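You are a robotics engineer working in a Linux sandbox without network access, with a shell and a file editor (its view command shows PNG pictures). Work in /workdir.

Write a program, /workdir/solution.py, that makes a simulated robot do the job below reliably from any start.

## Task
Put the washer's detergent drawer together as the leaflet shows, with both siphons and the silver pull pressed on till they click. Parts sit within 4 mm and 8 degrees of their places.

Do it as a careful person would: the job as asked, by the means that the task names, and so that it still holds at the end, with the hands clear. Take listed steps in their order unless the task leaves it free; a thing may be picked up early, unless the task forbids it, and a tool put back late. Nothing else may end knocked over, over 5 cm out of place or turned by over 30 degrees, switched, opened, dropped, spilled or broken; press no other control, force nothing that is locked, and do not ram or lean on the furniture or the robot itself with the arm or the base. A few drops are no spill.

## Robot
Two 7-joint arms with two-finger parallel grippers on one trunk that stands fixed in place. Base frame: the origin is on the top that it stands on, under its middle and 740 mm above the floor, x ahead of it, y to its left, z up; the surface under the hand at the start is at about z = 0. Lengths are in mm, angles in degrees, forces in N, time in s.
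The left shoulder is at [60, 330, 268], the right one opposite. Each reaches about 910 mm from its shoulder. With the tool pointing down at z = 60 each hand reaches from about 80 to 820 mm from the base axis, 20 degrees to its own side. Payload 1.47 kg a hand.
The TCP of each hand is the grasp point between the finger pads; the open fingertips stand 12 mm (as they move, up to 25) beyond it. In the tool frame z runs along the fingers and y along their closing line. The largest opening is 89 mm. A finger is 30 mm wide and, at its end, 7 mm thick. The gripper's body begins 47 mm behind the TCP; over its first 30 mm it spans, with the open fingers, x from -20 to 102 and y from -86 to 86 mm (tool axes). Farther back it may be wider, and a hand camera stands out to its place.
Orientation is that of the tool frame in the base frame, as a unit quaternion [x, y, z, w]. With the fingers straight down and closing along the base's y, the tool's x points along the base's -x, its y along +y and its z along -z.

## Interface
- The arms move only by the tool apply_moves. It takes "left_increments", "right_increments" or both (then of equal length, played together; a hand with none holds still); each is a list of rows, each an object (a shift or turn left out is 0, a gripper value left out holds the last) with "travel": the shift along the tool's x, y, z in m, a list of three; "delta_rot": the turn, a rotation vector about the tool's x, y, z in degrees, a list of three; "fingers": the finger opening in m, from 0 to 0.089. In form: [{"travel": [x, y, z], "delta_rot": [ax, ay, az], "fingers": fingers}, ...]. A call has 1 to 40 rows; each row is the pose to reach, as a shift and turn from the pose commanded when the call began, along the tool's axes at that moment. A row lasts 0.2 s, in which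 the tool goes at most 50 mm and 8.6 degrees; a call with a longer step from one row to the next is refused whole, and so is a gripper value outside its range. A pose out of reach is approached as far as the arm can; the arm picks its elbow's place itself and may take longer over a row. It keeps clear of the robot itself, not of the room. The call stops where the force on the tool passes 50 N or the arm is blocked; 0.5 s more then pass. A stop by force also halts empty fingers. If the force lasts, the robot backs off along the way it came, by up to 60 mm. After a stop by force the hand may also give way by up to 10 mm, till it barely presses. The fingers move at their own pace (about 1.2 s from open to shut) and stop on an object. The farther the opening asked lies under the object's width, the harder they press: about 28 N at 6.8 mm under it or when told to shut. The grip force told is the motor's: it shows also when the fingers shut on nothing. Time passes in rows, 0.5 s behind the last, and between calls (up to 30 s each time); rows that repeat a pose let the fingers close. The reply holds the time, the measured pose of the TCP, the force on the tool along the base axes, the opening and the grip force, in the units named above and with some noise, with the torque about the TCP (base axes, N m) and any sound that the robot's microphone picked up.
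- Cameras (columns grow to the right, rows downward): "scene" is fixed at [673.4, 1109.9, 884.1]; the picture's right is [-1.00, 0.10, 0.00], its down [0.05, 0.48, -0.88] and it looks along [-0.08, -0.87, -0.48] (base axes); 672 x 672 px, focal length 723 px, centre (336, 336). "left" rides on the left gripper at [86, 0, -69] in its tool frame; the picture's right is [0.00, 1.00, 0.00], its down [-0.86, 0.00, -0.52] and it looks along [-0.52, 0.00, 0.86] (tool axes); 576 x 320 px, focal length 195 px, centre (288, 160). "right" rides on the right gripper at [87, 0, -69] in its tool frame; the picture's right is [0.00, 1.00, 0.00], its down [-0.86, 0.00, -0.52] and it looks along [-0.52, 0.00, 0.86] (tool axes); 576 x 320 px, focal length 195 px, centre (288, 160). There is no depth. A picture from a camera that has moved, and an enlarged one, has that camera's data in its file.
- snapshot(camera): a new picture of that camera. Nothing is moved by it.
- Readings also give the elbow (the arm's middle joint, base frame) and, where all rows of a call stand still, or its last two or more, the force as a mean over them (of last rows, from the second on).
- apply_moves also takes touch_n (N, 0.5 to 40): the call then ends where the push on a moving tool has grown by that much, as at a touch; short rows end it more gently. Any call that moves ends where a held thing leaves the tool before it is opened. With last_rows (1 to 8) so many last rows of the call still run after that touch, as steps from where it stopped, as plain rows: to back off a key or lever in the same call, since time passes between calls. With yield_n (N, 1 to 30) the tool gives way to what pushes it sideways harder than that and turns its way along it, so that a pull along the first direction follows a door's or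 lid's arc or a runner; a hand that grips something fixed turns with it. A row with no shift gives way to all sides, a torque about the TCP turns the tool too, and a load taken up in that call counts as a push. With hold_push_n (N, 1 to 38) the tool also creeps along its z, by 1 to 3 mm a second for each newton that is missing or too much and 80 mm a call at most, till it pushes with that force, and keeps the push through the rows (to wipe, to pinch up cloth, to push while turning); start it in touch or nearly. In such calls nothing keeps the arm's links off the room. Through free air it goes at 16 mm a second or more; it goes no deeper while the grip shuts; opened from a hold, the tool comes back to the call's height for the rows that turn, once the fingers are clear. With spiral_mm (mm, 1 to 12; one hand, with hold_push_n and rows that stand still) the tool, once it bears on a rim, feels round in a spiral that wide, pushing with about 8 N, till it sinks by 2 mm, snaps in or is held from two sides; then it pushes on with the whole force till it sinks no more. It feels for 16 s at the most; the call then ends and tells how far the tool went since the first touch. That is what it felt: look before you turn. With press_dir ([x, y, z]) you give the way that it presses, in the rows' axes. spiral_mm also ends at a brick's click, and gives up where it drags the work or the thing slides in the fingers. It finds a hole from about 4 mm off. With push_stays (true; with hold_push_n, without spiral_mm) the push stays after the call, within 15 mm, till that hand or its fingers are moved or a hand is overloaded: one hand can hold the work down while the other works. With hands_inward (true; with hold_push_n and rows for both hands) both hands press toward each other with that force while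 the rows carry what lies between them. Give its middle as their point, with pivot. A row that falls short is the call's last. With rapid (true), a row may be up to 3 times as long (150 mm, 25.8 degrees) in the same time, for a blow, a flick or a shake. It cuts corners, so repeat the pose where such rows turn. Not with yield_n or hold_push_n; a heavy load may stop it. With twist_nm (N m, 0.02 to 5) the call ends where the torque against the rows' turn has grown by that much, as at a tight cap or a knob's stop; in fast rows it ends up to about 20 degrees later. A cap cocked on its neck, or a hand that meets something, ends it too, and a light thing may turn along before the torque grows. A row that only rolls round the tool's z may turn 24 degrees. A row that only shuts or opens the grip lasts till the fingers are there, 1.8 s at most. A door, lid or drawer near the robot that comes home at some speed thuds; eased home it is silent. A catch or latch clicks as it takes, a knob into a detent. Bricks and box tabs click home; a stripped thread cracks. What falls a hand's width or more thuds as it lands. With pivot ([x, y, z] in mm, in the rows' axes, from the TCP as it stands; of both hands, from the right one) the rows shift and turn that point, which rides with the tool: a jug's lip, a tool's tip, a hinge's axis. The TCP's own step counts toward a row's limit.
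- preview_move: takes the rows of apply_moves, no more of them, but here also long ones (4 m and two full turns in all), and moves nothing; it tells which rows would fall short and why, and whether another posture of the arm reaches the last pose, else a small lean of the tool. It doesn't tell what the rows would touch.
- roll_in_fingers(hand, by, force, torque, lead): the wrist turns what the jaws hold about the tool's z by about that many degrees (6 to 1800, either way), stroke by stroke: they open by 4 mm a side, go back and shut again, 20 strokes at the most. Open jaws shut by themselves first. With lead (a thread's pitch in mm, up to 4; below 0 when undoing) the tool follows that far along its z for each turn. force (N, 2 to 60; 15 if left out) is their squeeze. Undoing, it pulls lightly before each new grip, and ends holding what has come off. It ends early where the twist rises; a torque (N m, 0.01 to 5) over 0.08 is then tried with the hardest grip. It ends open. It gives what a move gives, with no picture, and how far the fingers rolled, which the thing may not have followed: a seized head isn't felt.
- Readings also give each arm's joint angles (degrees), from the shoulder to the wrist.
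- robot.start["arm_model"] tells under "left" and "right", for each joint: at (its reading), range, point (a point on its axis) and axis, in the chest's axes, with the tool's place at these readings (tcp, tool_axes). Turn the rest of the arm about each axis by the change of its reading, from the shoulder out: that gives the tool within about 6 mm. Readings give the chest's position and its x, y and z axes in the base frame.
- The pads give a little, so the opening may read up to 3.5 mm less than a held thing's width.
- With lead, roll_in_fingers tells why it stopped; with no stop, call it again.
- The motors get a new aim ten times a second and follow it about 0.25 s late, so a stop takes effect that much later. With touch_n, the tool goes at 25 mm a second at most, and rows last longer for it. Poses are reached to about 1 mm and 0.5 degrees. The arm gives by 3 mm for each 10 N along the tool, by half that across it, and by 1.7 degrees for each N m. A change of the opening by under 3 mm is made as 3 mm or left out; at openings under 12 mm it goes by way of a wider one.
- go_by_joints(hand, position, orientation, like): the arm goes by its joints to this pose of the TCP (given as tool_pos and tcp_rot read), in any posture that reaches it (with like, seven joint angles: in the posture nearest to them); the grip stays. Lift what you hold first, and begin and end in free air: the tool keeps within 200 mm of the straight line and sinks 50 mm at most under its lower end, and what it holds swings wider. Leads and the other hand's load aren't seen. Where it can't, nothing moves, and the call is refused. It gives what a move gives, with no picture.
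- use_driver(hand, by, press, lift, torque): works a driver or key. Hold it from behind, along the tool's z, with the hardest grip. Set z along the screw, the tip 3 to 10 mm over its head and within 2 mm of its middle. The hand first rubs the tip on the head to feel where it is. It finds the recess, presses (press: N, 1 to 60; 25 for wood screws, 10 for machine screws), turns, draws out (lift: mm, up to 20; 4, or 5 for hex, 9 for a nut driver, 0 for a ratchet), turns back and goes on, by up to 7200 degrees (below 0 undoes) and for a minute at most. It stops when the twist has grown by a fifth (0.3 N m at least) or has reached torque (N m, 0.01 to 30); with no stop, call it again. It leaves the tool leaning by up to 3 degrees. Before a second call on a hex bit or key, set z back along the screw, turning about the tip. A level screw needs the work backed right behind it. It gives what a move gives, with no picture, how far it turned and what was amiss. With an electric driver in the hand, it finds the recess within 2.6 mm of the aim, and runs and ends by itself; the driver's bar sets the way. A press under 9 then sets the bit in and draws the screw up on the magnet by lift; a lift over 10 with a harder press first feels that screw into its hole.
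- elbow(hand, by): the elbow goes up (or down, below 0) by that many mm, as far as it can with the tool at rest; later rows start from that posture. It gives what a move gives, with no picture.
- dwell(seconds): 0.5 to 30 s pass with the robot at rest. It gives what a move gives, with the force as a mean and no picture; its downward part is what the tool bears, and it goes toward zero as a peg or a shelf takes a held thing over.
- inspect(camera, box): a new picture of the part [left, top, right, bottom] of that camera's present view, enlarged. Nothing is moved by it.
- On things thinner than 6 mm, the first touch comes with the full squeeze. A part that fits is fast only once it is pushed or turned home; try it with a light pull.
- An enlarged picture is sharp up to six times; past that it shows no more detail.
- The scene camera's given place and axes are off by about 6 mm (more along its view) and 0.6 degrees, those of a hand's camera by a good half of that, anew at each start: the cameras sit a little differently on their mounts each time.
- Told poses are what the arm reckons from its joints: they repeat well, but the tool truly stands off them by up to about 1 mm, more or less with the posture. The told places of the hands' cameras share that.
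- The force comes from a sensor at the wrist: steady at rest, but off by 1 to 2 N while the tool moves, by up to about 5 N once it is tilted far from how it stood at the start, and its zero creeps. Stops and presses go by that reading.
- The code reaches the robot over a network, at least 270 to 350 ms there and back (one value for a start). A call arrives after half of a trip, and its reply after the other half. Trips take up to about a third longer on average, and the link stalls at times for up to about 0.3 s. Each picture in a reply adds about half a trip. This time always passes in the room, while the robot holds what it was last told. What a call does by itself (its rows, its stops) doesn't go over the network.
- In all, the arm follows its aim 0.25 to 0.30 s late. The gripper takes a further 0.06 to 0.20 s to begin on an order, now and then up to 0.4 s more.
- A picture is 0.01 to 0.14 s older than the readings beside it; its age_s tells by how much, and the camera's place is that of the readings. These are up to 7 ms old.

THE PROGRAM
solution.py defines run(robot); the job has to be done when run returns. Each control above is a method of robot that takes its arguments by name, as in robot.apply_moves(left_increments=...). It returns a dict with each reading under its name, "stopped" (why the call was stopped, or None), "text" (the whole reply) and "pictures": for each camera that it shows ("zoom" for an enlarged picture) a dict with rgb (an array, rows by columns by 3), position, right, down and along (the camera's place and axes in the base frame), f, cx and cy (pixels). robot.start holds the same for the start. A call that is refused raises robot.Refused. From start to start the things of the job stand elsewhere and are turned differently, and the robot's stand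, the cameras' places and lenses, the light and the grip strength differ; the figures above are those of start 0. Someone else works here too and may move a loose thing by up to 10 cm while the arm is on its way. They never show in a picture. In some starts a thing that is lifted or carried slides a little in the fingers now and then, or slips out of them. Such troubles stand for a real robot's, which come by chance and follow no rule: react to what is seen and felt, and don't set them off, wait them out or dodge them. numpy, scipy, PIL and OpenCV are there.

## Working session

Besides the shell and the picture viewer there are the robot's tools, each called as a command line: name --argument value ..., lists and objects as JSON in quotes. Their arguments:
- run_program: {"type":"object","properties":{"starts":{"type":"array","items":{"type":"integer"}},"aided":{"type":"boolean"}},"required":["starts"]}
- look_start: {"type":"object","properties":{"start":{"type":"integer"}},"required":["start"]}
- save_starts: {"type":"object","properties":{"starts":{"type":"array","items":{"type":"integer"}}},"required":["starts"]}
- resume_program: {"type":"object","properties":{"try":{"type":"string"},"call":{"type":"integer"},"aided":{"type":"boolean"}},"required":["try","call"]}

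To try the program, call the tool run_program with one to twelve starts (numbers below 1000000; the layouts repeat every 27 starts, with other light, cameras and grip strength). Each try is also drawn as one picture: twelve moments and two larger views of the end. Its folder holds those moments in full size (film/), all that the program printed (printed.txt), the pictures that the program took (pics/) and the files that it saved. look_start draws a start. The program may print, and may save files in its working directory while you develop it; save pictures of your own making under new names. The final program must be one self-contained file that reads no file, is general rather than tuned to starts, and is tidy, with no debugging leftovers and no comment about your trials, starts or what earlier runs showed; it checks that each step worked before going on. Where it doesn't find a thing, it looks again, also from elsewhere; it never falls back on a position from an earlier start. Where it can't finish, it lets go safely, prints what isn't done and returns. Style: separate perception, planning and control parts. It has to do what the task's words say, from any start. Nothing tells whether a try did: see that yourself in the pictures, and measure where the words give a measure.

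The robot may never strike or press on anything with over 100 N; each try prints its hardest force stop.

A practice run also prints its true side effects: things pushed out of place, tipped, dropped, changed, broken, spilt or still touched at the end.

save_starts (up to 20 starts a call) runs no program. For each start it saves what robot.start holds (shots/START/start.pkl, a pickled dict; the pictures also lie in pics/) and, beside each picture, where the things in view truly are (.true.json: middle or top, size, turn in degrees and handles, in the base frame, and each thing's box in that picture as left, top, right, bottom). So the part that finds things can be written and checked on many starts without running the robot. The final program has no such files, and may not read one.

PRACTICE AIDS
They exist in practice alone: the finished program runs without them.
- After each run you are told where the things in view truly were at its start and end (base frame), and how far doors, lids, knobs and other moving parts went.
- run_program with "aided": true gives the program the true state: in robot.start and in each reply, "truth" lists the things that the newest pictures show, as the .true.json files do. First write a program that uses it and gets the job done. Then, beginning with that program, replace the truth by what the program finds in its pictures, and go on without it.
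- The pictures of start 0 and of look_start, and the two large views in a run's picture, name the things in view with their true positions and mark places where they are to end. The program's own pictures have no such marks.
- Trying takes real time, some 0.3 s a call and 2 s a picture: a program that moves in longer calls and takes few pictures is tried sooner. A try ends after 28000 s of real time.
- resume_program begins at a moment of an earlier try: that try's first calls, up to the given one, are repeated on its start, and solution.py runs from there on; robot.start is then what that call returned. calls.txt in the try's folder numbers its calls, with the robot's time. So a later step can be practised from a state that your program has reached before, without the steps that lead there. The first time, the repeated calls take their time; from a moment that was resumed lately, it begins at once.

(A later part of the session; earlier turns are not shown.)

```bash
cd /workdir; cat src/kin.py src/room.py src/grasp.py
```

```text
# ======================================================================================================================
# Planning
# ======================================================================================================================
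def _spin(axis, angles):
    """Rotation matrices about the y (1) or z (2) axis for an array of angles in radians."""
    i, j = (axis + 1) % 3, (axis + 2) % 3
    out = np.zeros(np.shape(angles) + (3, 3))
    out[..., axis, axis] = 1
    out[..., i, i] = out[..., j, j] = np.cos(angles)
    out[..., j, i] = np.sin(angles)
    out[..., i, j] = -out[..., j, i]
    return out


class Arm:
    """Kinematics of one arm, whose joints turn about z, y, z, y, z, y, z when it stands straight up."""

    def __init__(self, model, chest):
        points, axes = np.array(model["point"] + [model["tcp"]]), unit(model["axis"])
        tool = np.array(model["tool_axes"]).T
        for j, reading in enumerate(model["at"]):
            undo = turn(axes[j], -reading)
            points[j + 1:] = (points[j + 1:] - points[j]) @ undo.T + points[j]
            axes[j + 1:], tool = axes[j + 1:] @ undo.T, undo @ tool
        self.signs, self.tool = np.round(axes.sum(axis=1)), np.round(tool)
        self.shoulder = points[0] + chest
        self.upper, self.fore, self.hand = points[3] - points[0], points[4] - points[3], points[7] - points[4]
        self.limits = np.array(model["range"]).T

    def forward(self, postures):
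        """Tool poses and the centres of the balls that wrap the links, for an array of postures."""
        q = np.radians(postures) * self.signs
        r3 = _spin(2, q[..., 0]) @ _spin(1, q[..., 1]) @ _spin(2, q[..., 2])
        r4 = r3 @ _spin(1, q[..., 3])
        r6 = r4 @ _spin(2, q[..., 4]) @ _spin(1, q[..., 5])
        elbow = self.shoulder + r3 @ self.upper
        wrist = elbow + r4 @ self.fore
        tools = np.tile(np.eye(4), q.shape[:-1] + (1, 1))
        tools[..., :3, :3], tools[..., :3, 3] = r6 @ _spin(2, q[..., 6]) @ self.tool, wrist + r6 @ self.hand
        balls = [self.shoulder + (elbow - self.shoulder) * s for s in (0.3, 0.65, 1)]
        balls += [wrist - r4[..., 2] * back for back in (280, 210, 140, 70, 0)]
        balls += [tools[..., :3, 3] - tools[..., :3, 2] * back for back in (260, 205, 140, 85)]
        return tools, np.stack(balls, axis=-2)

    BALL_RADII = np.array([80, 80, 85, 65, 62, 60, 60, 68, 60, 52, 58, 58])

    def inverse(self, tool, spare=6.0):
        """All postures (sampled over the last joint) that reach a tool pose and keep `spare` off the joints' ends."""
        q7 = np.radians(np.arange(-174, 175, 3.0))
        r6 = tool[:3, :3] @ self.tool.T @ _spin(2, -q7)
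        wrist = tool[:3, 3] - self.shoulder - r6 @ self.hand
        a, b = np.linalg.norm(self.upper), np.linalg.norm(self.fore)
        found = []
        with np.errstate(invalid="ignore"):
            bend = np.arccos(((wrist ** 2).sum(1) - a * a - b * b) / (2 * a * b))
            q4 = bend + np.arctan2(*self.upper[::2]) - np.arctan2(*self.fore[::2])
            w4 = _spin(1, -q4) @ self.upper + self.fore
            w6 = np.einsum("nji,nj->ni", r6, wrist)
            for branch, flip in itertools.product((-1, 1), repeat=2):
                q6 = branch * np.arccos(w4[:, 2] / np.hypot(w6[:, 0], w6[:, 2])) - np.arctan2(w6[:, 0], w6[:, 2])
                u = np.einsum("nij,nj->ni", _spin(1, q6), w6)
                q5 = np.arctan2(0, w4[:, 0]) - np.arctan2(u[:, 1], u[:, 0])
                r3 = r6 @ _spin(1, -q6) @ _spin(2, -q5) @ _spin(1, -q4)
                q1 = np.arctan2(flip * r3[:, 1, 2], flip * r3[:, 0, 2])
                q3 = np.arctan2(flip * r3[:, 2, 1], -flip * r3[:, 2, 0])
                found.append(np.c_[q1, flip * np.arccos(r3[:, 2, 2]), q3, q4, q5, q6, q7])
            q = (np.degrees(np.vstack(found)) * self.signs + 180) % 360 - 180
            return q[((q > self.limits[0] + spare) & (q < self.limits[1] - spare)).all(axis=1)]


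TRAVEL_HEIGHT = 84  # over every part, wherever it may have been put


class Terrain:
    """A height map of things, which are thereby solid down to the table, and copies of it widened by margins."""
    MARGINS = (0, 1, 2, 3, 5, 8, 12, 18, 26)
    CORNER, SIZE = np.array([-150, -800]), np.array([1200, 1600])

    def __init__(self, things):
        top = np.zeros(self.SIZE, np.float32)
        for thing in things:
            for solid in thing.shape.solids:
                self._draw(top, solid, thing.pose)
        self.maps = {0: top}
        for inner, outer in zip(self.MARGINS, self.MARGINS[1:]):
            disc = cv2.getStructuringElement(cv2.MORPH_ELLIPSE, (2 * (outer - inner) + 1,) * 2)
            self.maps[outer] = cv2.dilate(self.maps[inner], disc)

    def _draw(self, top, solid, at):
        cells = self._cells(apply(at, solid.skin(400.0)))
        low, high = np.maximum(np.min(cells, axis=1) - 2, 0), np.minimum(np.max(cells, axis=1) + 3, self.SIZE)
        x, y = np.ogrid[low[0]:high[0], low[1]:high[1]]
        normals, offsets = solid.planes()
        normals = normals @ at[:3, :3].T
        above, below = np.inf, -np.inf
        for normal, offset in zip(normals, offsets + normals @ at[:3, 3]):
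            room = offset - normal[0] * (x + self.CORNER[0]) - normal[1] * (y + self.CORNER[1])
            if normal[2] >= 0:
                above = np.minimum(above, room / (normal[2] + 1e-9))
            else:
                below = np.maximum(below, room / normal[2])
        patch = top[low[0]:high[0], low[1]:high[1]]
        np.maximum(patch, np.where(above > below, above, 0), out=patch)

    def _cells(self, points):
        return tuple(np.clip((points[..., k] - self.CORNER[k] + 0.5).astype(int), 0, self.SIZE[k] - 1) for k in (0, 1))

    def height(self, points, margin=0):
        return self.maps[margin][self._cells(points)]

    def headroom(self, points, margin=0):
        """The least height of the points over what lies within the margin around them."""
        return (points[..., 2] - self.height(points, margin)).min(axis=-1)

    def leeway(self, points):
        """The widest margin that the points keep sideways, or 0 if they touch something."""
        cells, kept = self._cells(points), 0
        for margin in self.MARGINS[1:6]:
            if (points[:, 2] - self.maps[margin][cells]).min() < 1.5:
                break
            kept = margin
        return kept


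class Reach:
    """Where one arm can go among the things, the robot's columns and the other arm, which is parked."""
    UNDERSIDE = unit([v for v in itertools.product((-1, 0, 1), (-1, 0, 1), (-1, 0)) if any(v)])

    def __init__(self, hand, other, terrain):
        self.hand, self.arm, self.terrain = hand, hand.arm, terrain
        columns = [np.r_[h.arm.shoulder[:2], z] for h in (hand, other) for z in (30, 110, 190, 270)]
        self.balls = np.vstack([columns, other.arm.forward(other.home)[1]])
        self.radii = np.r_[np.full(len(columns), 70), Arm.BALL_RADII]

    def clearance(self, balls):
        """How far the links of each posture keep from the things and from the rest of the robot."""
        underside = Arm.BALL_RADII[:9, None, None] * self.UNDERSIDE
        underside[:2, :, 2] *= 0.75  # the upper arm is wider than it is thick
        gaps = np.linalg.norm(balls[:, :, None] - self.balls, axis=-1) - Arm.BALL_RADII[:, None] - self.radii
        gaps[:, :5, :4] = np.inf
        return np.minimum(self.terrain.headroom(balls[:, :9, None] + underside, 18).min(axis=1), gaps.min(axis=(1, 2)))

    def off_robot(self, points):
        return (np.linalg.norm(points[..., None, :] - self.balls, axis=-1) > self.radii + 5).all()

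    def posture(self, tool, near=None):
        """The best free posture for a tool pose, and its cost: with the elbow up, or else close to `near`."""
        q = self.arm.inverse(tool, 10.0 if near is None else 4.0)
        q = q[(np.abs(q[:, 2]) < 95) & (q[:, 3] > 12) & (q[:, 3] < 160)]
        if not len(q) or not self.off_robot(apply(tool, hand_skin(FULL_OPENING)[::12])):
            return None, np.inf
        balls = self.arm.forward(q)[1]
        if near is None:
            line, elbow = unit(balls[:, 7] - self.arm.shoulder), balls[:, 2] - self.arm.shoulder
            side = unit(cross(Z, line))
            swivel = np.degrees(np.arctan2((elbow * side).sum(1), (elbow * cross(line, side)).sum(1)))
            cost = (swivel / 20) ** 2 + (q[:, 4] / 110) ** 2 + np.abs(q - self.hand.joints).sum(axis=1) / 300
            cost += (np.clip(np.abs(q[:, 6]) - 140, 0, None) + np.clip(35 - q[:, 3], 0, None)) / 12
        else:
            cost = np.abs(q - near).max(axis=1) / 20
        best = np.argsort(cost)[:30]
        room = self.clearance(balls[best])
        cost = np.where((room > 8) & (cost[best] < 5), cost[best] + (near is None) * _ramp(room, 40, 0) * 3, np.inf)
        return (q[best[cost.argmin()]], cost.min()) if np.isfinite(cost.min()) else (None, np.inf)

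    def sweep_clear(self, start, end, skin):
        """Whether the arm, and the points that ride with its tool, pass high and free from one posture to another."""
        path = np.linspace(start, end, int(np.abs(end - start).max() / 2) + 2)
        tools, balls = self.arm.forward(path)
        points = skin @ tools[:, :3, :3].transpose(0, 2, 1) + tools[:, None, :3, 3]
        return (points[..., 2].min() > TRAVEL_HEIGHT and (self.terrain.headroom(points, 18) > 12).all()
                and (self.clearance(balls[1:]) > 5).all() and self.off_robot(points[1:, ::8]))

    def routes(self, goal, posture, skin):
        """Free ways to a tool pose, lowest first: a pose to rise to, and the postures from there to above the goal."""
        here, joints = self.hand.tool, self.hand.joints
        for vias in ([], [self.hand.home]):
            for level in TRAVEL_HEIGHT + np.array([3, 12, 25, 50, 90, 140, 200, 260]):
                risen, over = (shifted(t, max(0, level - apply(t, skin)[:, 2].min()) * Z) for t in (here, goal))
                start, strain = self.posture(risen, joints) if risen[2, 3] > here[2, 3] else (joints, 0)
                end, stretch = self.posture(over, posture)
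                stops = [start] + vias + [end]
                if np.isfinite(strain + stretch) and all(self.sweep_clear(a, b, skin) for a, b in zip(stops, stops[1:])):
                    yield risen, stops[1:]


def tool_down(heading, pitch=0.0):
    """The tool pointing down with its camera facing `heading`; a pitch tips the fingers the way that it faces."""
    return turn(Z, heading) @ turn(Y, 180 - pitch)


def plan_view(reach, target, distance, earlier, skin, hiding, variety):
    """A tool pose and posture that show the target from another side than the earlier camera poses did.

    With a `variety` over 0 the camera is to be turned differently as well; below 0 the wrist is spared.
    """
    here, options = reach.hand.tool @ CAMERA, []
    for heading, pitch in itertools.product(range(0, 360, 30), (-30, -15, 0, 15, 30)):
        rot = tool_down(heading, pitch) @ CAMERA[:3, :3]
        for across, down, extra in itertools.product((-0.6, 0, 0.6), (-0.35, 0), (0, 60, 140)):
            sight = rot @ unit([across, down, 1])
            if sight[2] > -0.66:
                continue
            fresh = min([np.linalg.norm(sight - unit(target - c[:3, 3])) + max(variety, 0) * np.linalg.norm(rot - c[:3, :3])
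                         for c in earlier], default=-sight[2])
            score = min(fresh, 0.8 + 3 * max(variety, 0)) + min(variety, 0) * np.linalg.norm(rot - here[:3, :3])
            options.append((score - extra / 250 - abs(pitch) / 400, pose(target - (distance + extra) * sight, rot)))
    for _, camera in sorted(options, key=lambda option: -option[0]):
        tool = camera @ inverse(CAMERA)
        points = apply(tool, skin)
        if points[:, 2].min() > TRAVEL_HEIGHT + 3 and reach.terrain.headroom(points, 18) > 22 and not hiding(camera[:3, 3]):
            posture, cost = reach.posture(tool)
            if cost < 4:
                yield tool, posture


REGRIP = 8.0  # what setting a part down on the way costs, against steep tools, tight berths and strained postures


@dataclass
class Grip:
    """A way to hold a part: the tool's pose in the part's frame, and the part's width between the pads."""
    hold: np.ndarray
    width: float
    cost: float = 0.0


@dataclass
class Goal:
    """A pose for a part, and the heights over it from which the part may be let go."""
    pose: np.ndarray
    cost: float = 0.0
    drops: tuple = (0,)
    is_seat: bool = False


@dataclass
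class Berth:
    """Where the tool stands to take a part, to let it go or to push it."""
    tool: np.ndarray
    opening: float
    cost: float
    goal: Goal = None
    drop: float = 0.0
    posture: np.ndarray = None


@dataclass
class Transfer:
    reach: Reach
    grip: Grip
    taking: Berth
    leaving: Berth
    cost: float


def cheapest(options):
    return min(filter(None, options), key=lambda option: option.cost, default=None)


def grips(part):
    """The ways to take hold of a part from above as it lies."""
    rot, found = part.pose[:3, :3], []
    level = np.degrees(np.arctan2(-rot[2, 0], rot[2, 1]))
    spins = level + np.arange(0, 180, 15) if part.twins > 2 else [0]
    for pinch, spin, flip in itertools.product(part.pinches, spins, SIDES):
        closing = flip * turn(Z, spin) @ pinch.axis
        slope = abs(rot[2] @ closing)
        for roll in np.arange(-180, 180, 7.5) if slope < 0.42 else ():
            ahead = turn(closing, roll) @ (-Y if pinch.axis[2] else -Z)
            tilt = angle(rot @ ahead, -Z)
            axes = np.c_[cross(closing, ahead), closing, ahead]
            for depth, aside in itertools.product(pinch.depths, (0, -6, 6, -11, 11)) if tilt < 63 else ():
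                hold = pose(pinch.spot + axes @ (aside, 0, depth - fingertip(pinch.width)), axes)
                overlap = 0.6 * (max(pinch.depths) - depth) + (aside / 8) ** 2
                found.append(Grip(hold, pinch.width, pinch.cost + overlap + (tilt / 35) ** 2 + 6 * slope))
    return found


def roomiest(terrain, tool, width, fouls=lambda opening: False):
    """The berth with the opening that leaves the fingers most room, or None if they would touch something."""
    options = []
    for play in (8, 5, 3):
        opening = round(np.clip(width + 2 * play, 14, FULL_OPENING))
        room = min(play, terrain.leeway(apply(tool, np.vstack([hand_skin(opening), hand_skin(round(width), True)]))))
        if room and not fouls(opening):
            options.append(Berth(tool, opening, 6 / room))
            if room == play:
                break
    return cheapest(options)


def reachable(reach, berth):
    """The berth with the arm's posture, if the arm gets there straight down from above."""
    posture, cost = reach.posture(berth.tool)
    if posture is None or reach.posture(shifted(berth.tool, 80 * Z), posture)[1] > 2.5:
        return None
    return replace(berth, posture=posture, cost=berth.cost + cost)


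def plan_taking(reach, part, grip):
    def nearest(points):
        points = apply(grip.hold, points)
        return part.shape.distance(points[np.linalg.norm(points - part.shape.middle, axis=1) < part.shape.radius + 9]).min()

    berth = roomiest(reach.terrain, part.pose @ grip.hold, grip.width, lambda opening: nearest(hand_skin(opening)) < 1.5)
    return berth and nearest(hand_skin(round(grip.width + 3), True)) > 0.8 and reachable(reach, berth)


def plan_leaving(reach, grip, goals):
    """The best berth from which a part that is held in this grip comes to one of the goals."""
    lowest = apply(goals[0].pose @ grip.hold, hand_skin(round(grip.width)))[:, 2].min() if goals else 0
    berths = []
    for goal in goals[:300]:
        options = []
        for drop in (d for d in goal.drops if d + lowest > 1):
            if berth := roomiest(reach.terrain, shifted(goal.pose, drop * Z) @ grip.hold, grip.width):
                options.append(replace(berth, goal=goal, drop=drop, cost=berth.cost + goal.cost + drop / 6))
                if berth.cost <= 2:
                    break
        berths += [cheapest(options)] if options else []
        if len(berths) > 40:
            break
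    within_reach = filter(None, (reachable(reach, berth) for berth in sorted(berths, key=lambda b: b.cost)))
    return cheapest(itertools.islice(within_reach, 8))


def plan_transfer(reach, part, goals, steepness):
    """The best way to take a part to one of the goals; a tool that leans there by `steepness` costs one unit."""
    def lean(grip):
        return angle(goals[0].pose[:3, :3] @ grip.hold[:3, 2], -Z)

    def least(grip):
        return grip.cost + (lean(grip) / steepness) ** 2

    best, tried = None, collections.Counter()
    for grip in sorted((g for g in grips(part) if lean(g) < 70), key=least) if goals else ():
        kind = grip.hold[:3, :3].round(2).tobytes(), grip.width
        if best and (least(grip) + 2 > best.cost or tried.total() > 30):
            break
        if tried[kind] < 3 and (taking := plan_taking(reach, part, grip)):
            tried[kind] += 1
            if leaving := plan_leaving(reach, grip, goals):
                best = cheapest([best, Transfer(reach, grip, taking, leaving, least(grip) + taking.cost + leaving.cost)])
    return best


def seats(part):
    """The goals at which a part is fitted."""
    drops = tuple(range(0, max(int(part.lead_in) - 9, 1), 4))
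    return [Goal(part.base.pose @ pose(part.seat, turn(Z, 360 * k / part.twins)), 0, drops, True) for k in range(part.twins)]


def free_spots(terrain, part, rest, boards):
    """Goals at which a part lies on a board in a given way, those with most room around them first."""
    goals, shape = [], part.shape
    ring = 50 * unit([v for v in itertools.product((-1, 0, 1), (-1, 0, 1), (0,))])
    for yaw in range(0, 360, 30):
        rot = turn(Z, yaw) @ rest
        body = (shape.skin[::3] - shape.middle) @ rot.T
        lift = -((shape.skin - shape.middle) @ rot[2]).min()
        for board, x, y in itertools.product(boards, range(-75, 76, 25), range(-100, 101, 25)):
            middle = np.r_[apply(board.pose, (x, y, 0))[:2], BOARD_TOP + lift]
            if terrain.height(middle + 1.2 * body).min() > BOARD_TOP - 1 > terrain.height(middle + body, 12).max() - 2:
                crowding = np.abs(terrain.height(middle + ring, 26) - BOARD_TOP).mean() / 10
                way = np.linalg.norm(middle - part.pose[:3, 3])
                goals.append(Goal(pose(middle - rot @ shape.middle, rot), crowding + np.hypot(x, y) / 100 + way / 300))
    return sorted(goals, key=lambda goal: goal.cost)


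def plan_for_either(reaches, part, goals, steepness):
    """The best transfer; the second arm is considered where the first has no easy one."""
    best = plan_transfer(reaches[0], part, goals, steepness)
    if best and best.cost - best.leaving.goal.cost < 6:
        return best
    second = plan_transfer(reaches[1], part, goals, steepness)
    return cheapest([best, second and replace(second, cost=second.cost + 2)])


def plan_uprighting(reaches, part, boards):
    """A transfer to the part's seat, or to stand it on a board where that would take too steep a tool."""
    direct = plan_for_either(reaches, part, seats(part), 30 if part.twins > 2 else 15)
    if (direct and direct.cost < REGRIP + 5) or part.pose[2, 2] > 0.9:
        return direct
    spots = [replace(goal, cost=goal.cost + REGRIP) for goal in free_spots(reaches[0].terrain, part, np.eye(3), boards)]
    return cheapest([direct, plan_for_either(reaches, part, spots, 30)])


def plan_step(reaches, part, boards):
    """The next transfer of a part; one that lies awkwardly is first laid where it can be taken up well."""
    best, tried = plan_uprighting(reaches, part, boards), []
    if best and best.cost < 2 * REGRIP + 8:
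        return best
    for goal in free_spots(reaches[0].terrain, part, part.eased(part.pose), boards):
        if len(tried) < 16 and all(distance > 90 or by > 40 for distance, by in (gap(goal.pose, t) for t in tried)):
            tried.append(goal.pose)
            now = plan_for_either(reaches, part, [goal], 30)
            if then := now and plan_uprighting(reaches, replace(part, pose=goal.pose), boards):
                best = cheapest([best, replace(now, cost=now.cost + then.cost + REGRIP)])
                if then.cost < REGRIP + 4:
                    break
    return best


def plan_poke(reach, tip, headings, path=(np.zeros(3),)):
    """The best berth for shut fingers that point down at a spot and go on by each of the path's shifts."""
    berths = []
    for heading in headings:
        tool = pose(tip + fingertip(0) * Z, tool_down(heading))
        room = min(reach.terrain.leeway(apply(shifted(tool, by), hand_skin(0))) for by in path)
        berths.append(room and reachable(reach, Berth(tool, 0, 6 / room)))
    return cheapest(berths)
```

```bash
cd /workdir; cat src/hand.py src/look.py src/job.py
```

```text
# ======================================================================================================================
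# Control
# ======================================================================================================================
class Setback(Exception):
    """A step didn't work out."""


class Hand:
    """One arm with its gripper and camera."""

    def __init__(self, robot, name):
        self.robot, self.name = robot, name
        self.arm = Arm(robot.start["arm_model"][name], np.array(robot.start["chest position"]))
        self.mount, self.white = np.eye(4), np.float32([0.02, -0.07])
        self._note(robot.start)
        self.home = self.joints
        self.lens = View(robot.start["pictures"][name], self)

    def _note(self, reply):
        self.tool = pose(reply[f"{self.name}_tool_pos"], Rotation.from_quat(reply[f"{self.name}_tcp_rot"]).as_matrix())
        self.joints = np.array(reply[f"{self.name}_joint angles"])
        self.width = reply[f"{self.name}_width"]
        self.force = np.array(reply[f"{self.name}_wrist_force"])
        return reply

    def picture(self, target=None, radius=None):
        """A picture of all that the camera sees, or one enlarged to a radius around a target."""
        lens = self.lens
        if target is not None:
            target = apply(lens.tool @ inverse(self.tool), target)
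            half = np.clip(radius / lens.grain(target) / lens.size[1], 1 / 12, 1 / 2) * lens.size
            middle = np.clip(lens.project(target), half, lens.size - half)
        if target is None or half[1] > 0.45 * lens.size[1]:
            reply = self.robot.snapshot(camera=self.name)
        else:
            reply = self.robot.inspect(camera=self.name, box=np.r_[middle - half, middle + half].round().astype(int).tolist())
        return View(next(iter(reply["pictures"].values())), self)

    def run(self, twists, opening=None, **options):
        """Plays rows, each a shift and turn from the present pose, along the base's axes."""
        rows = []
        for twist in twists:
            travel, spin = np.reshape(twist, (2, 3)) @ self.tool[:3, :3]
            rows.append({"travel": (travel / 1000).tolist(), "delta_rot": spin.tolist()})
            if opening is not None:
                rows[-1]["fingers"] = float(np.clip(opening, 0, FULL_OPENING)) / 1000
        return self._note(self.robot.apply_moves(**{f"{self.name}_increments": rows}, **options))

    def slide(self, goal, step=20.0, **options):
        """Goes to a pose in a straight line, by rows of about this length."""
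        twist = twist_between(self.tool, goal)
        count = int(np.clip(np.ceil(max(np.linalg.norm(twist[:3]) / step, np.linalg.norm(twist[3:]) / 5)), 1, 40))
        return self.run([twist * (k + 1) / count for k in range(count)], **options)

    def rise(self, by, step=15.0):
        return self.slide(shifted(self.tool, by * Z), step)

    def settle(self, goal, spots, tolerance):
        """Comes down on a pose till the spots that ride with the tool are right; tiny moves alone would stick."""
        for _ in range(6):
            miss = apply(goal, spots) - apply(self.tool, spots)
            log("settle", np.abs(miss).max(axis=0), twist_between(self.tool, goal))  # dev
            if np.abs(miss * (1, 1, 0.3)).max() < tolerance:
                break
            twist = twist_between(self.tool, goal)
            if np.linalg.norm(twist[:3]) > 25 or np.linalg.norm(twist[3:]) > 6:
                self.slide(shifted(goal, 8 * Z), 10)
            else:
                self.run([twist + np.r_[0, 0, height, 0, 0, 0] for height in (8, 8, 5, 2, 0)])

    def set_fingers(self, opening):
        return self.run([np.zeros(6)] * 2, opening)

    def swing(self, posture):
        """Goes to a posture by the joints."""
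        tool = self.arm.forward(posture)[0]
        return self._note(self.robot.go_by_joints(hand=self.name, position=tool[:3, 3].tolist(), like=posture.tolist(),
                                                  orientation=Rotation.from_matrix(tool[:3, :3]).as_quat().tolist()))


class Arms:
    """Moves the hands through free air, one at a time."""

    def __init__(self, robot, scene):
        self.robot, self.scene = robot, scene
        self.hands = Hand(robot, "left"), Hand(robot, "right")

    def other(self, hand):
        return self.hands[hand is self.hands[0]]

    def nearest(self, point):
        return min(self.hands, key=lambda hand: np.linalg.norm(hand.arm.shoulder - point))

    def reach(self, hand, *but):
        return Reach(hand, self.other(hand), Terrain(self.scene.known(*but)))

    def reaches(self, hand, *but):
        first = self.reach(hand, *but)
        return first, Reach(self.other(hand), hand, first.terrain)

    def clear_the_way(self):
        """Lifts both hands over everything and takes them to their sides, from where they overlook the table."""
        for hand in self.hands:
            hand.slide(shifted(hand.tool, max(0, 350 - hand.tool[2, 3]) * Z), 40, opening=NARROW)
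        for hand, side in zip(self.hands, (1, -1)):
            hand.home = self.reach(hand).posture(pose((320, side * 480, 360), tool_down(-side * 115)))[0]
            hand.swing(hand.home)

    def park(self, hand):
        if np.abs(hand.joints - hand.home).max() > 8:
            self._travel(self.reach(hand), hand.arm.forward(hand.home)[0], hand.home, hand_skin(round(hand.width)))

    def go(self, reach, tool, posture, opening=None, load=np.zeros((0, 3))):
        """Takes a hand, with the points of its load, over the things and down to a pose."""
        hand = reach.hand
        self.park(self.other(hand))
        skin = np.vstack([hand_skin(round(w)) for w in {hand.width, opening or hand.width}] + [load])
        self._travel(reach, tool, posture, skin)
        if opening is not None and abs(opening - hand.width) > 2:
            hand.set_fingers(opening)
        if hand.tool[2, 3] > tool[2, 3] + 3:
            if hand.tool[2, 3] > tool[2, 3] + 90:
                hand.slide(shifted(tool, 60 * Z), 30)
            if hand.slide(tool, 5, touch_n=6)["stopped"]:
                raise Setback("something is in the way")

    def _travel(self, reach, tool, posture, skin):
        hand = reach.hand
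        for risen, stops in itertools.islice(reach.routes(tool, posture, skin), 4):
            if risen[2, 3] > hand.tool[2, 3] + 1 and (reason := hand.slide(risen, 20)["stopped"]):
                raise Setback(f"the lift was stopped ({reason})")
            try:
                for stop in stops:
                    if reason := hand.swing(stop)["stopped"]:
                        raise Setback(f"the swing was stopped ({reason})")
                    if np.abs(hand.joints - stop).max() > 5: log("off posture", hand.joints, stop)  # dev
                return
            except self.robot.Refused as e:
                log("refused", e)  # dev
                continue
        raise Setback("the arm finds no way there")


class Lookout:
    """Takes the cameras where they show the things, and keeps the scene up to date."""

    def __init__(self, arms, scene):
        self.arms, self.scene = arms, scene

    def overview(self, aside=0):
        """Pictures of the whole table from high above."""
        views = []
        for hand, side in zip(self.arms.hands, (1, -1)):
            reach = self.arms.reach(hand)
            for x, y, z, pitch in ((430, 150, 480, -12), (620, 130, 450, -15), (630, 380, 440, -30)):
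                camera = pose((x - aside, side * (y + aside), z), tool_down(180, pitch) @ CAMERA[:3, :3])
                views += self._look_from(reach, [(camera @ inverse(CAMERA), reach.posture(camera @ inverse(CAMERA))[0])])
        return views

    def _look_from(self, reach, stations):
        """A list of one picture from the first of the stations that the hand gets to, or an empty one."""
        for tool, posture in itertools.islice(stations, 4):
            with contextlib.suppress(Setback):
                if posture is not None:
                    self.arms.go(reach, tool, posture, NARROW)
                    return [reach.hand.picture()]
        return []

    def circle(self, hand, thing, distance, count, variety=-0.1, enlarge=True):
        """Wide and enlarged pictures of a thing from several sides."""
        reach, others = self.arms.reach(hand), self.scene.known(thing)
        top = apply(thing.pose, thing.shape.skin)
        top = top[top[:, 2] >= np.median(top[:, 2])][::max(1, len(top) // 60)]

        def hiding(eye):
            hidden = [t.shape.pierced(apply(inverse(t.pose), eye), apply(inverse(t.pose), top + 2 * Z)) for t in others]
            return np.any(hidden, axis=0).mean() > 0.35

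        wide, close = [], []
        for _ in range(count):
            stations = plan_view(reach, thing.middle, distance, [v.camera for v in wide], hand_skin(NARROW), hiding, variety)
            for view in self._look_from(reach, stations):
                wide.append(view)
                close.append(hand.picture(thing.middle, thing.shape.radius + 22) if enlarge else view)
        return wide, close

    def find(self, thing, views, centre=TABLE_MIDDLE, radius=550):
        """Searches pictures for a thing and notes it if they bear it out well enough."""
        floors = (4, 40) if isinstance(thing, Part) and radius < 200 else (4,) if isinstance(thing, Part) else (0,)
        hints = [] if thing.pose is None else [thing.pose]
        at, share = search(thing, views, centre, radius, self.scene.known(thing), floors, hints)
        log("find", thing.name, radius, share, [round(r[0], 2) for r in DEBUG[:4]], truth(thing, at))  # dev
        if share > 0.3:
            self.scene.put(thing, at)
        return share

    def calibrate(self, hand):
        """Learns from the shell how the hand's camera sits and what white looks like in it."""
        shell = self.scene.shell
        wide, close = self.circle(hand, shell, 260, 4, 0.3)
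        for _ in range(2):
            hand.mount = np.eye(4)
            at = fit(shell.shape, shell.pose, wide + close, (10, 10, 0.3, 0.1, 0.1, 3),
                     (6, 6, 4, 4, 2.5, 2.5, 1.5, 1, 0.7, 0.5, 0.4), hands=[hand])
            share = support(shell.shape, at, close)[0]
            log("calibrate", hand.name, len(wide), share, twist_between(np.eye(4), hand.mount), truth(shell, at))  # dev
            if share > 0.55 and len(wide) > 2:
                self.scene.put(shell, at)
                hand.white = np.median(np.vstack([v.chroma()[v.silhouette(shell.shape.solids, at, 0) & v.clear] for v in close]), axis=0)
                return wide
            hand.mount = np.eye(4)
            self.find(shell, wide, shell.middle, 150)
            wide, close = self.circle(hand, shell, 280, 4, 0.3)
        return wide

    def survey(self):
        """Finds everything on the table."""
        scene, views = self.scene, self.overview()
        for thing in (*scene.boards, scene.shell, scene.leaflet):
            if self.find(thing, views) < 0.35:
                views += self.overview(70)
                if self.find(thing, views) < 0.3:
                    raise Setback(f"the {thing.name} isn't to be seen")
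        views = []
        for hand in reversed(self.arms.hands):
            views += self.calibrate(hand)
            for board in scene.boards:
                if hand is self.arms.nearest(board.middle):
                    views += self.circle(hand, board, 270, 3, enlarge=False)[0]
        self.recheck(views, (*scene.boards, scene.leaflet))
        doubtful = [part for part in scene.parts if self.find(part, views) < 0.5]
        for part in doubtful:
            self.locate(part)

    def locate(self, thing):
        """Looks closely at a thing; where it isn't, looks around that place and then all over. Returns wide pictures."""
        loose, wide = isinstance(thing, Part), []
        for attempt in range(4):
            if attempt == 1 and wide:
                self.find(thing, wide, thing.middle, 160)
            elif attempt or thing.pose is None:
                views = [v for place in (*self.scene.boards, self.scene.shell)
                         for v in self.circle(self.arms.nearest(place.middle), place, 240 + 40 * attempt, 3, enlarge=False)[0]]
                self.find(thing, views + (self.overview() if attempt > 2 else []))
            if thing.pose is not None:
                before, distance = thing.pose, max(190, 2.2 * thing.shape.radius)
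                wide, close = self.circle(self.arms.nearest(thing.middle), thing, distance, 3)
                if close and self.find(thing, close, thing.middle, 25 if loose else 130) > (0.6 if loose else 0.42):
                    return wide
                self.scene.put(thing, before)
        raise Setback(f"the {thing.name} isn't to be seen")

    def recheck(self, views, things):
        """Follows those of the things that the pictures no longer show in their places."""
        for thing in things:
            others = self.scene.known(thing)
            share, count = support(thing.shape, thing.pose, views, others, 1.5)
            log("recheck", thing.name, share, count, truth(thing, thing.pose))  # dev
            if count > 40 and share < 0.33:
                self.locate(thing)


class Job:
    """Fits the parts one after the other."""

    def __init__(self, robot):
        self.scene = Scene()
        self.arms = Arms(robot, self.scene)
        self.lookout = Lookout(self.arms, self.scene)

    def prepare(self):
        self.arms.clear_the_way()
        self.lookout.survey()

    def fit_part(self, part):
        """Looks how the part lies and does what that calls for, till it is seated."""
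        for _ in range(9):
            try:
                if self.step(part):
                    return
            except Setback as setback:
                print(f"{part.name}: {setback}")
                raise  # dev
        raise Setback(f"the {part.name} won't go in")

    def step(self, part):
        scene = self.scene
        views = self.lookout.locate(part)
        self.lookout.recheck(views + [hand.picture() for hand in self.arms.hands if hand is not views[-1].hand],
                             [t for t in scene.known(part) if not getattr(t, "fitted", False)])
        transfer = plan_step(self.arms.reaches(views[-1].hand, part), part, scene.boards)
        if not transfer:
            if not self.topple(part):
                raise Setback("it can't be taken hold of")
            return False
        log("plan", describe(transfer))  # dev
        grip = self.take(part, transfer)
        if not transfer.leaving.goal.is_seat:
            self.set_down(part, transfer.reach, grip, transfer.leaving)
            return False
        self.insert(part, transfer.reach, grip, transfer.leaving)
        if part.clicks:
            self.press(part, transfer.reach.hand)
        return self.check(part, transfer.reach.hand)

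    def take(self, part, transfer):
        """Closes the fingers on a part and lifts it; returns the grip as it turned out."""
        reach, grip, berth = transfer.reach, transfer.grip, transfer.taking
        hand, closing = reach.hand, berth.tool[:3, 1]
        back = unit(Z - closing[2] * closing)
        rise = apply(part.pose, part.shape.skin)[:, 2].max() + 10 - apply(berth.tool, hand_skin(berth.opening, True))[:, 2].min()
        self.arms.go(reach, shifted(berth.tool, rise * back), berth.posture, berth.opening)
        view, others = hand.picture(part.middle, part.shape.radius + 8), self.scene.known(part)
        at = fit(part.shape, part.pose, [view], (1.5, 1.5, 0.7, 0.7, 0.7, 1), (2, 1.4, 1, 0.7, 0.5, 0.4), others)
        share = support(part.shape, at, [view], others)[0]
        log("hover", share, twist_between(part.pose, at), truth(part, at))  # dev
        if share < 0.4:
            raise Setback("it is no longer there")
        part.pose, goal = at, at @ grip.hold
        hand.settle(shifted(goal, rise * back), [fingertip(grip.width) * Z], 0.8)
        hand.slide(goal, 3, touch_n=5)
        log("down", twist_between(hand.tool, goal))  # dev
        if gap(hand.tool, goal)[0] > 2.5:
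            raise Setback("the fingers met something")
        slack = apply(inverse(goal), hand.tool[:3, 3]) * (1, 0, 1)
        hand.set_fingers(0)
        log("shut", hand.width, hand.force)  # dev
        if not grip.width - 4.5 < hand.width < grip.width + 1.5:
            raise Setback("the fingers missed it")
        if reason := hand.rise(45, 8)["stopped"]:
            raise Setback(f"the lift was stopped ({reason})")
        return self.feel(part, hand, replace(grip, hold=grip.hold @ pose(slack)))

    def feel(self, part, hand, grip):
        """Looks how the part sits in the fingers."""
        part.pose = hand.tool @ inverse(grip.hold)
        view = hand.picture(part.middle, part.shape.radius + 4)
        hold, share = fit_held(part, view, grip.hold, self.scene.known(part))
        log("held", share, hand.width, twist_between(inverse(grip.hold) @ pose(part.shape.middle), inverse(hold) @ pose(part.shape.middle)), truth(part, hand.tool @ inverse(hold)))  # dev
        if share < 0.3:
            raise Setback("it isn't in the fingers")
        part.pose = hand.tool @ inverse(hold)
        return replace(grip, hold=hold)

    def carry(self, part, reach, grip, goal, height, posture):
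        load = apply(inverse(grip.hold), part.shape.skin)
        self.arms.go(reach, shifted(goal, height * Z) @ grip.hold, posture, load=load)
        return self.feel(part, reach.hand, grip)

    def let_go(self, hand, opening):
        hand.set_fingers(opening)
        hand.rise(45, 8)

    def set_down(self, part, reach, grip, berth):
        hand, goal = reach.hand, berth.goal.pose
        grip = self.carry(part, reach, grip, goal, 20, berth.posture)
        hand.settle(shifted(goal, 4 * Z) @ grip.hold, apply(inverse(grip.hold), [part.shape.middle]), 1.5)
        hand.slide(shifted(goal, -2 * Z) @ grip.hold, 0.6, touch_n=2.5)
        log("set down", twist_between(hand.tool @ inverse(grip.hold), goal), hand.force)  # dev
        part.pose = goal
        self.let_go(hand, berth.opening)

    def sight(self, part, hand):
        """Looks again where the part's base is, from right over the seat."""
        base, others = part.base, self.scene.known(part.base)
        views = [hand.picture(apply(base.pose, part.seat) + 30 * Z, 90)]
        at = fit(base.shape, base.pose, views, (2, 2, 0.4, 0.15, 0.15, 1), (2, 1.4, 1, 0.7, 0.5, 0.35, 0.3), others)
        share = support(base.shape, at, views, others)[0]
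        log("base", share, twist_between(base.pose, at), truth(base, at))  # dev
        if share < 0.4:
            raise Setback(f"the {base.name} has moved")
        self.scene.put(base, at)

    def insert(self, part, reach, grip, berth):
        hand = reach.hand
        seat_in_base = inverse(part.base.pose) @ berth.goal.pose
        seat_in_base = pose(part.seat, seat_in_base[:3, :3])
        grip = self.carry(part, reach, grip, berth.goal.pose, part.lead_in + 10, berth.posture)
        foot = np.array([(x, y, 0) for x, y in itertools.product(*zip(part.shape.low[:2], part.shape.high[:2]))])
        for look in range(2):
            self.sight(part, hand)
            seat = part.base.pose @ seat_in_base
            hand.settle(shifted(seat, (part.lead_in + 3) * Z) @ grip.hold, apply(inverse(grip.hold), foot), 0.3)
            grip = self.feel(part, hand, grip)
        self.sight(part, hand)  # dev
        log("aligned", twist_between(hand.tool @ inverse(grip.hold), part.base.pose @ seat_in_base))  # dev

        def height():
            return (hand.tool @ inverse(grip.hold))[2, 3] - seat[2, 3]

        reply = hand.slide(shifted(hand.tool, -9 * Z), 0.8, touch_n=3)
        log("lead", height(), reply["stopped"], hand.force, twist_between(hand.tool @ inverse(grip.hold), seat))  # dev
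        if not reply["stopped"]:
            reply = hand.slide(shifted(hand.tool, (berth.drop - height()) * Z), 1.5, touch_n=4)
            log("in", height(), reply["stopped"], hand.force, twist_between(hand.tool @ inverse(grip.hold), seat))  # dev
        if height() > berth.drop + 4 and height() > part.lead_in - 8:
            down = (-Z @ hand.tool[:3, :3]).tolist()
            reply = hand.run([np.zeros(6)] * 2, hold_push_n=8, spiral_mm=3, press_dir=down)
            log("spiral", height(), reply["text"], twist_between(hand.tool @ inverse(grip.hold), seat))  # dev
        hand.picture()  # dev
        part.pose = shifted(seat, max(height() - berth.drop, 0) * Z)
        self.let_go(hand, berth.opening)

    def press(self, part, hand):
        """Presses a part home with the shut fingertips."""
        top = apply(part.pose, (0, 0, part.shape.high[2]))
        reach = self.arms.reach(hand, part)
        heading = yaw_of(hand.tool) + 180
        berth = plan_poke(reach, top, heading + np.arange(0, 360, 45))
        if not berth:
            raise Setback("the fingers can't get at its top")
        self.arms.go(reach, shifted(berth.tool, 22 * Z), berth.posture, 0)
        self.check(part, hand)  # dev
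        hand.settle(shifted(berth.tool, 16 * Z), [fingertip(0) * Z], 0.8)
        reply = hand.slide(shifted(berth.tool, -3 * Z), 1.2, touch_n=3)
        log("touch", hand.tool[2, 3] - berth.tool[2, 3], hand.force, reply["text"][-200:])  # dev
        reply = hand.run([np.zeros(6)] * 12, hold_push_n=38)
        log("press", hand.tool[2, 3] - berth.tool[2, 3], hand.force, list(reply), reply["text"])  # dev
        hand.rise(35, 8)

    def check(self, part, hand):
        """Whether the picture shows the part in its seat."""
        view, others = hand.picture(part.middle, part.shape.radius + 10), self.scene.known(part)
        at = fit(part.shape, part.pose, [view], (1, 1, 4, 1.5, 1.5, 1.5), (2.5, 1.5, 1, 0.7, 0.5, 0.4), others)
        share = support(part.shape, at, [view], others)[0]
        distance, by = min((gap(at, goal.pose) for goal in seats(part)), key=lambda g: g[1])
        log("check", share, distance, by, at[2, 3], truth(part, at))  # dev
        part.pose, part.fitted = at, True
        return True

    def topple(self, part):
        return False


def run(robot):
    job = Job(robot)
    try:
        job.prepare()
        for part in job.scene.parts:
            job.fit_part(part)
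    except Setback as setback:
        print(f"Stopped: {setback}.")
    for hand in job.arms.hands:
        job.arms.park(hand)
```

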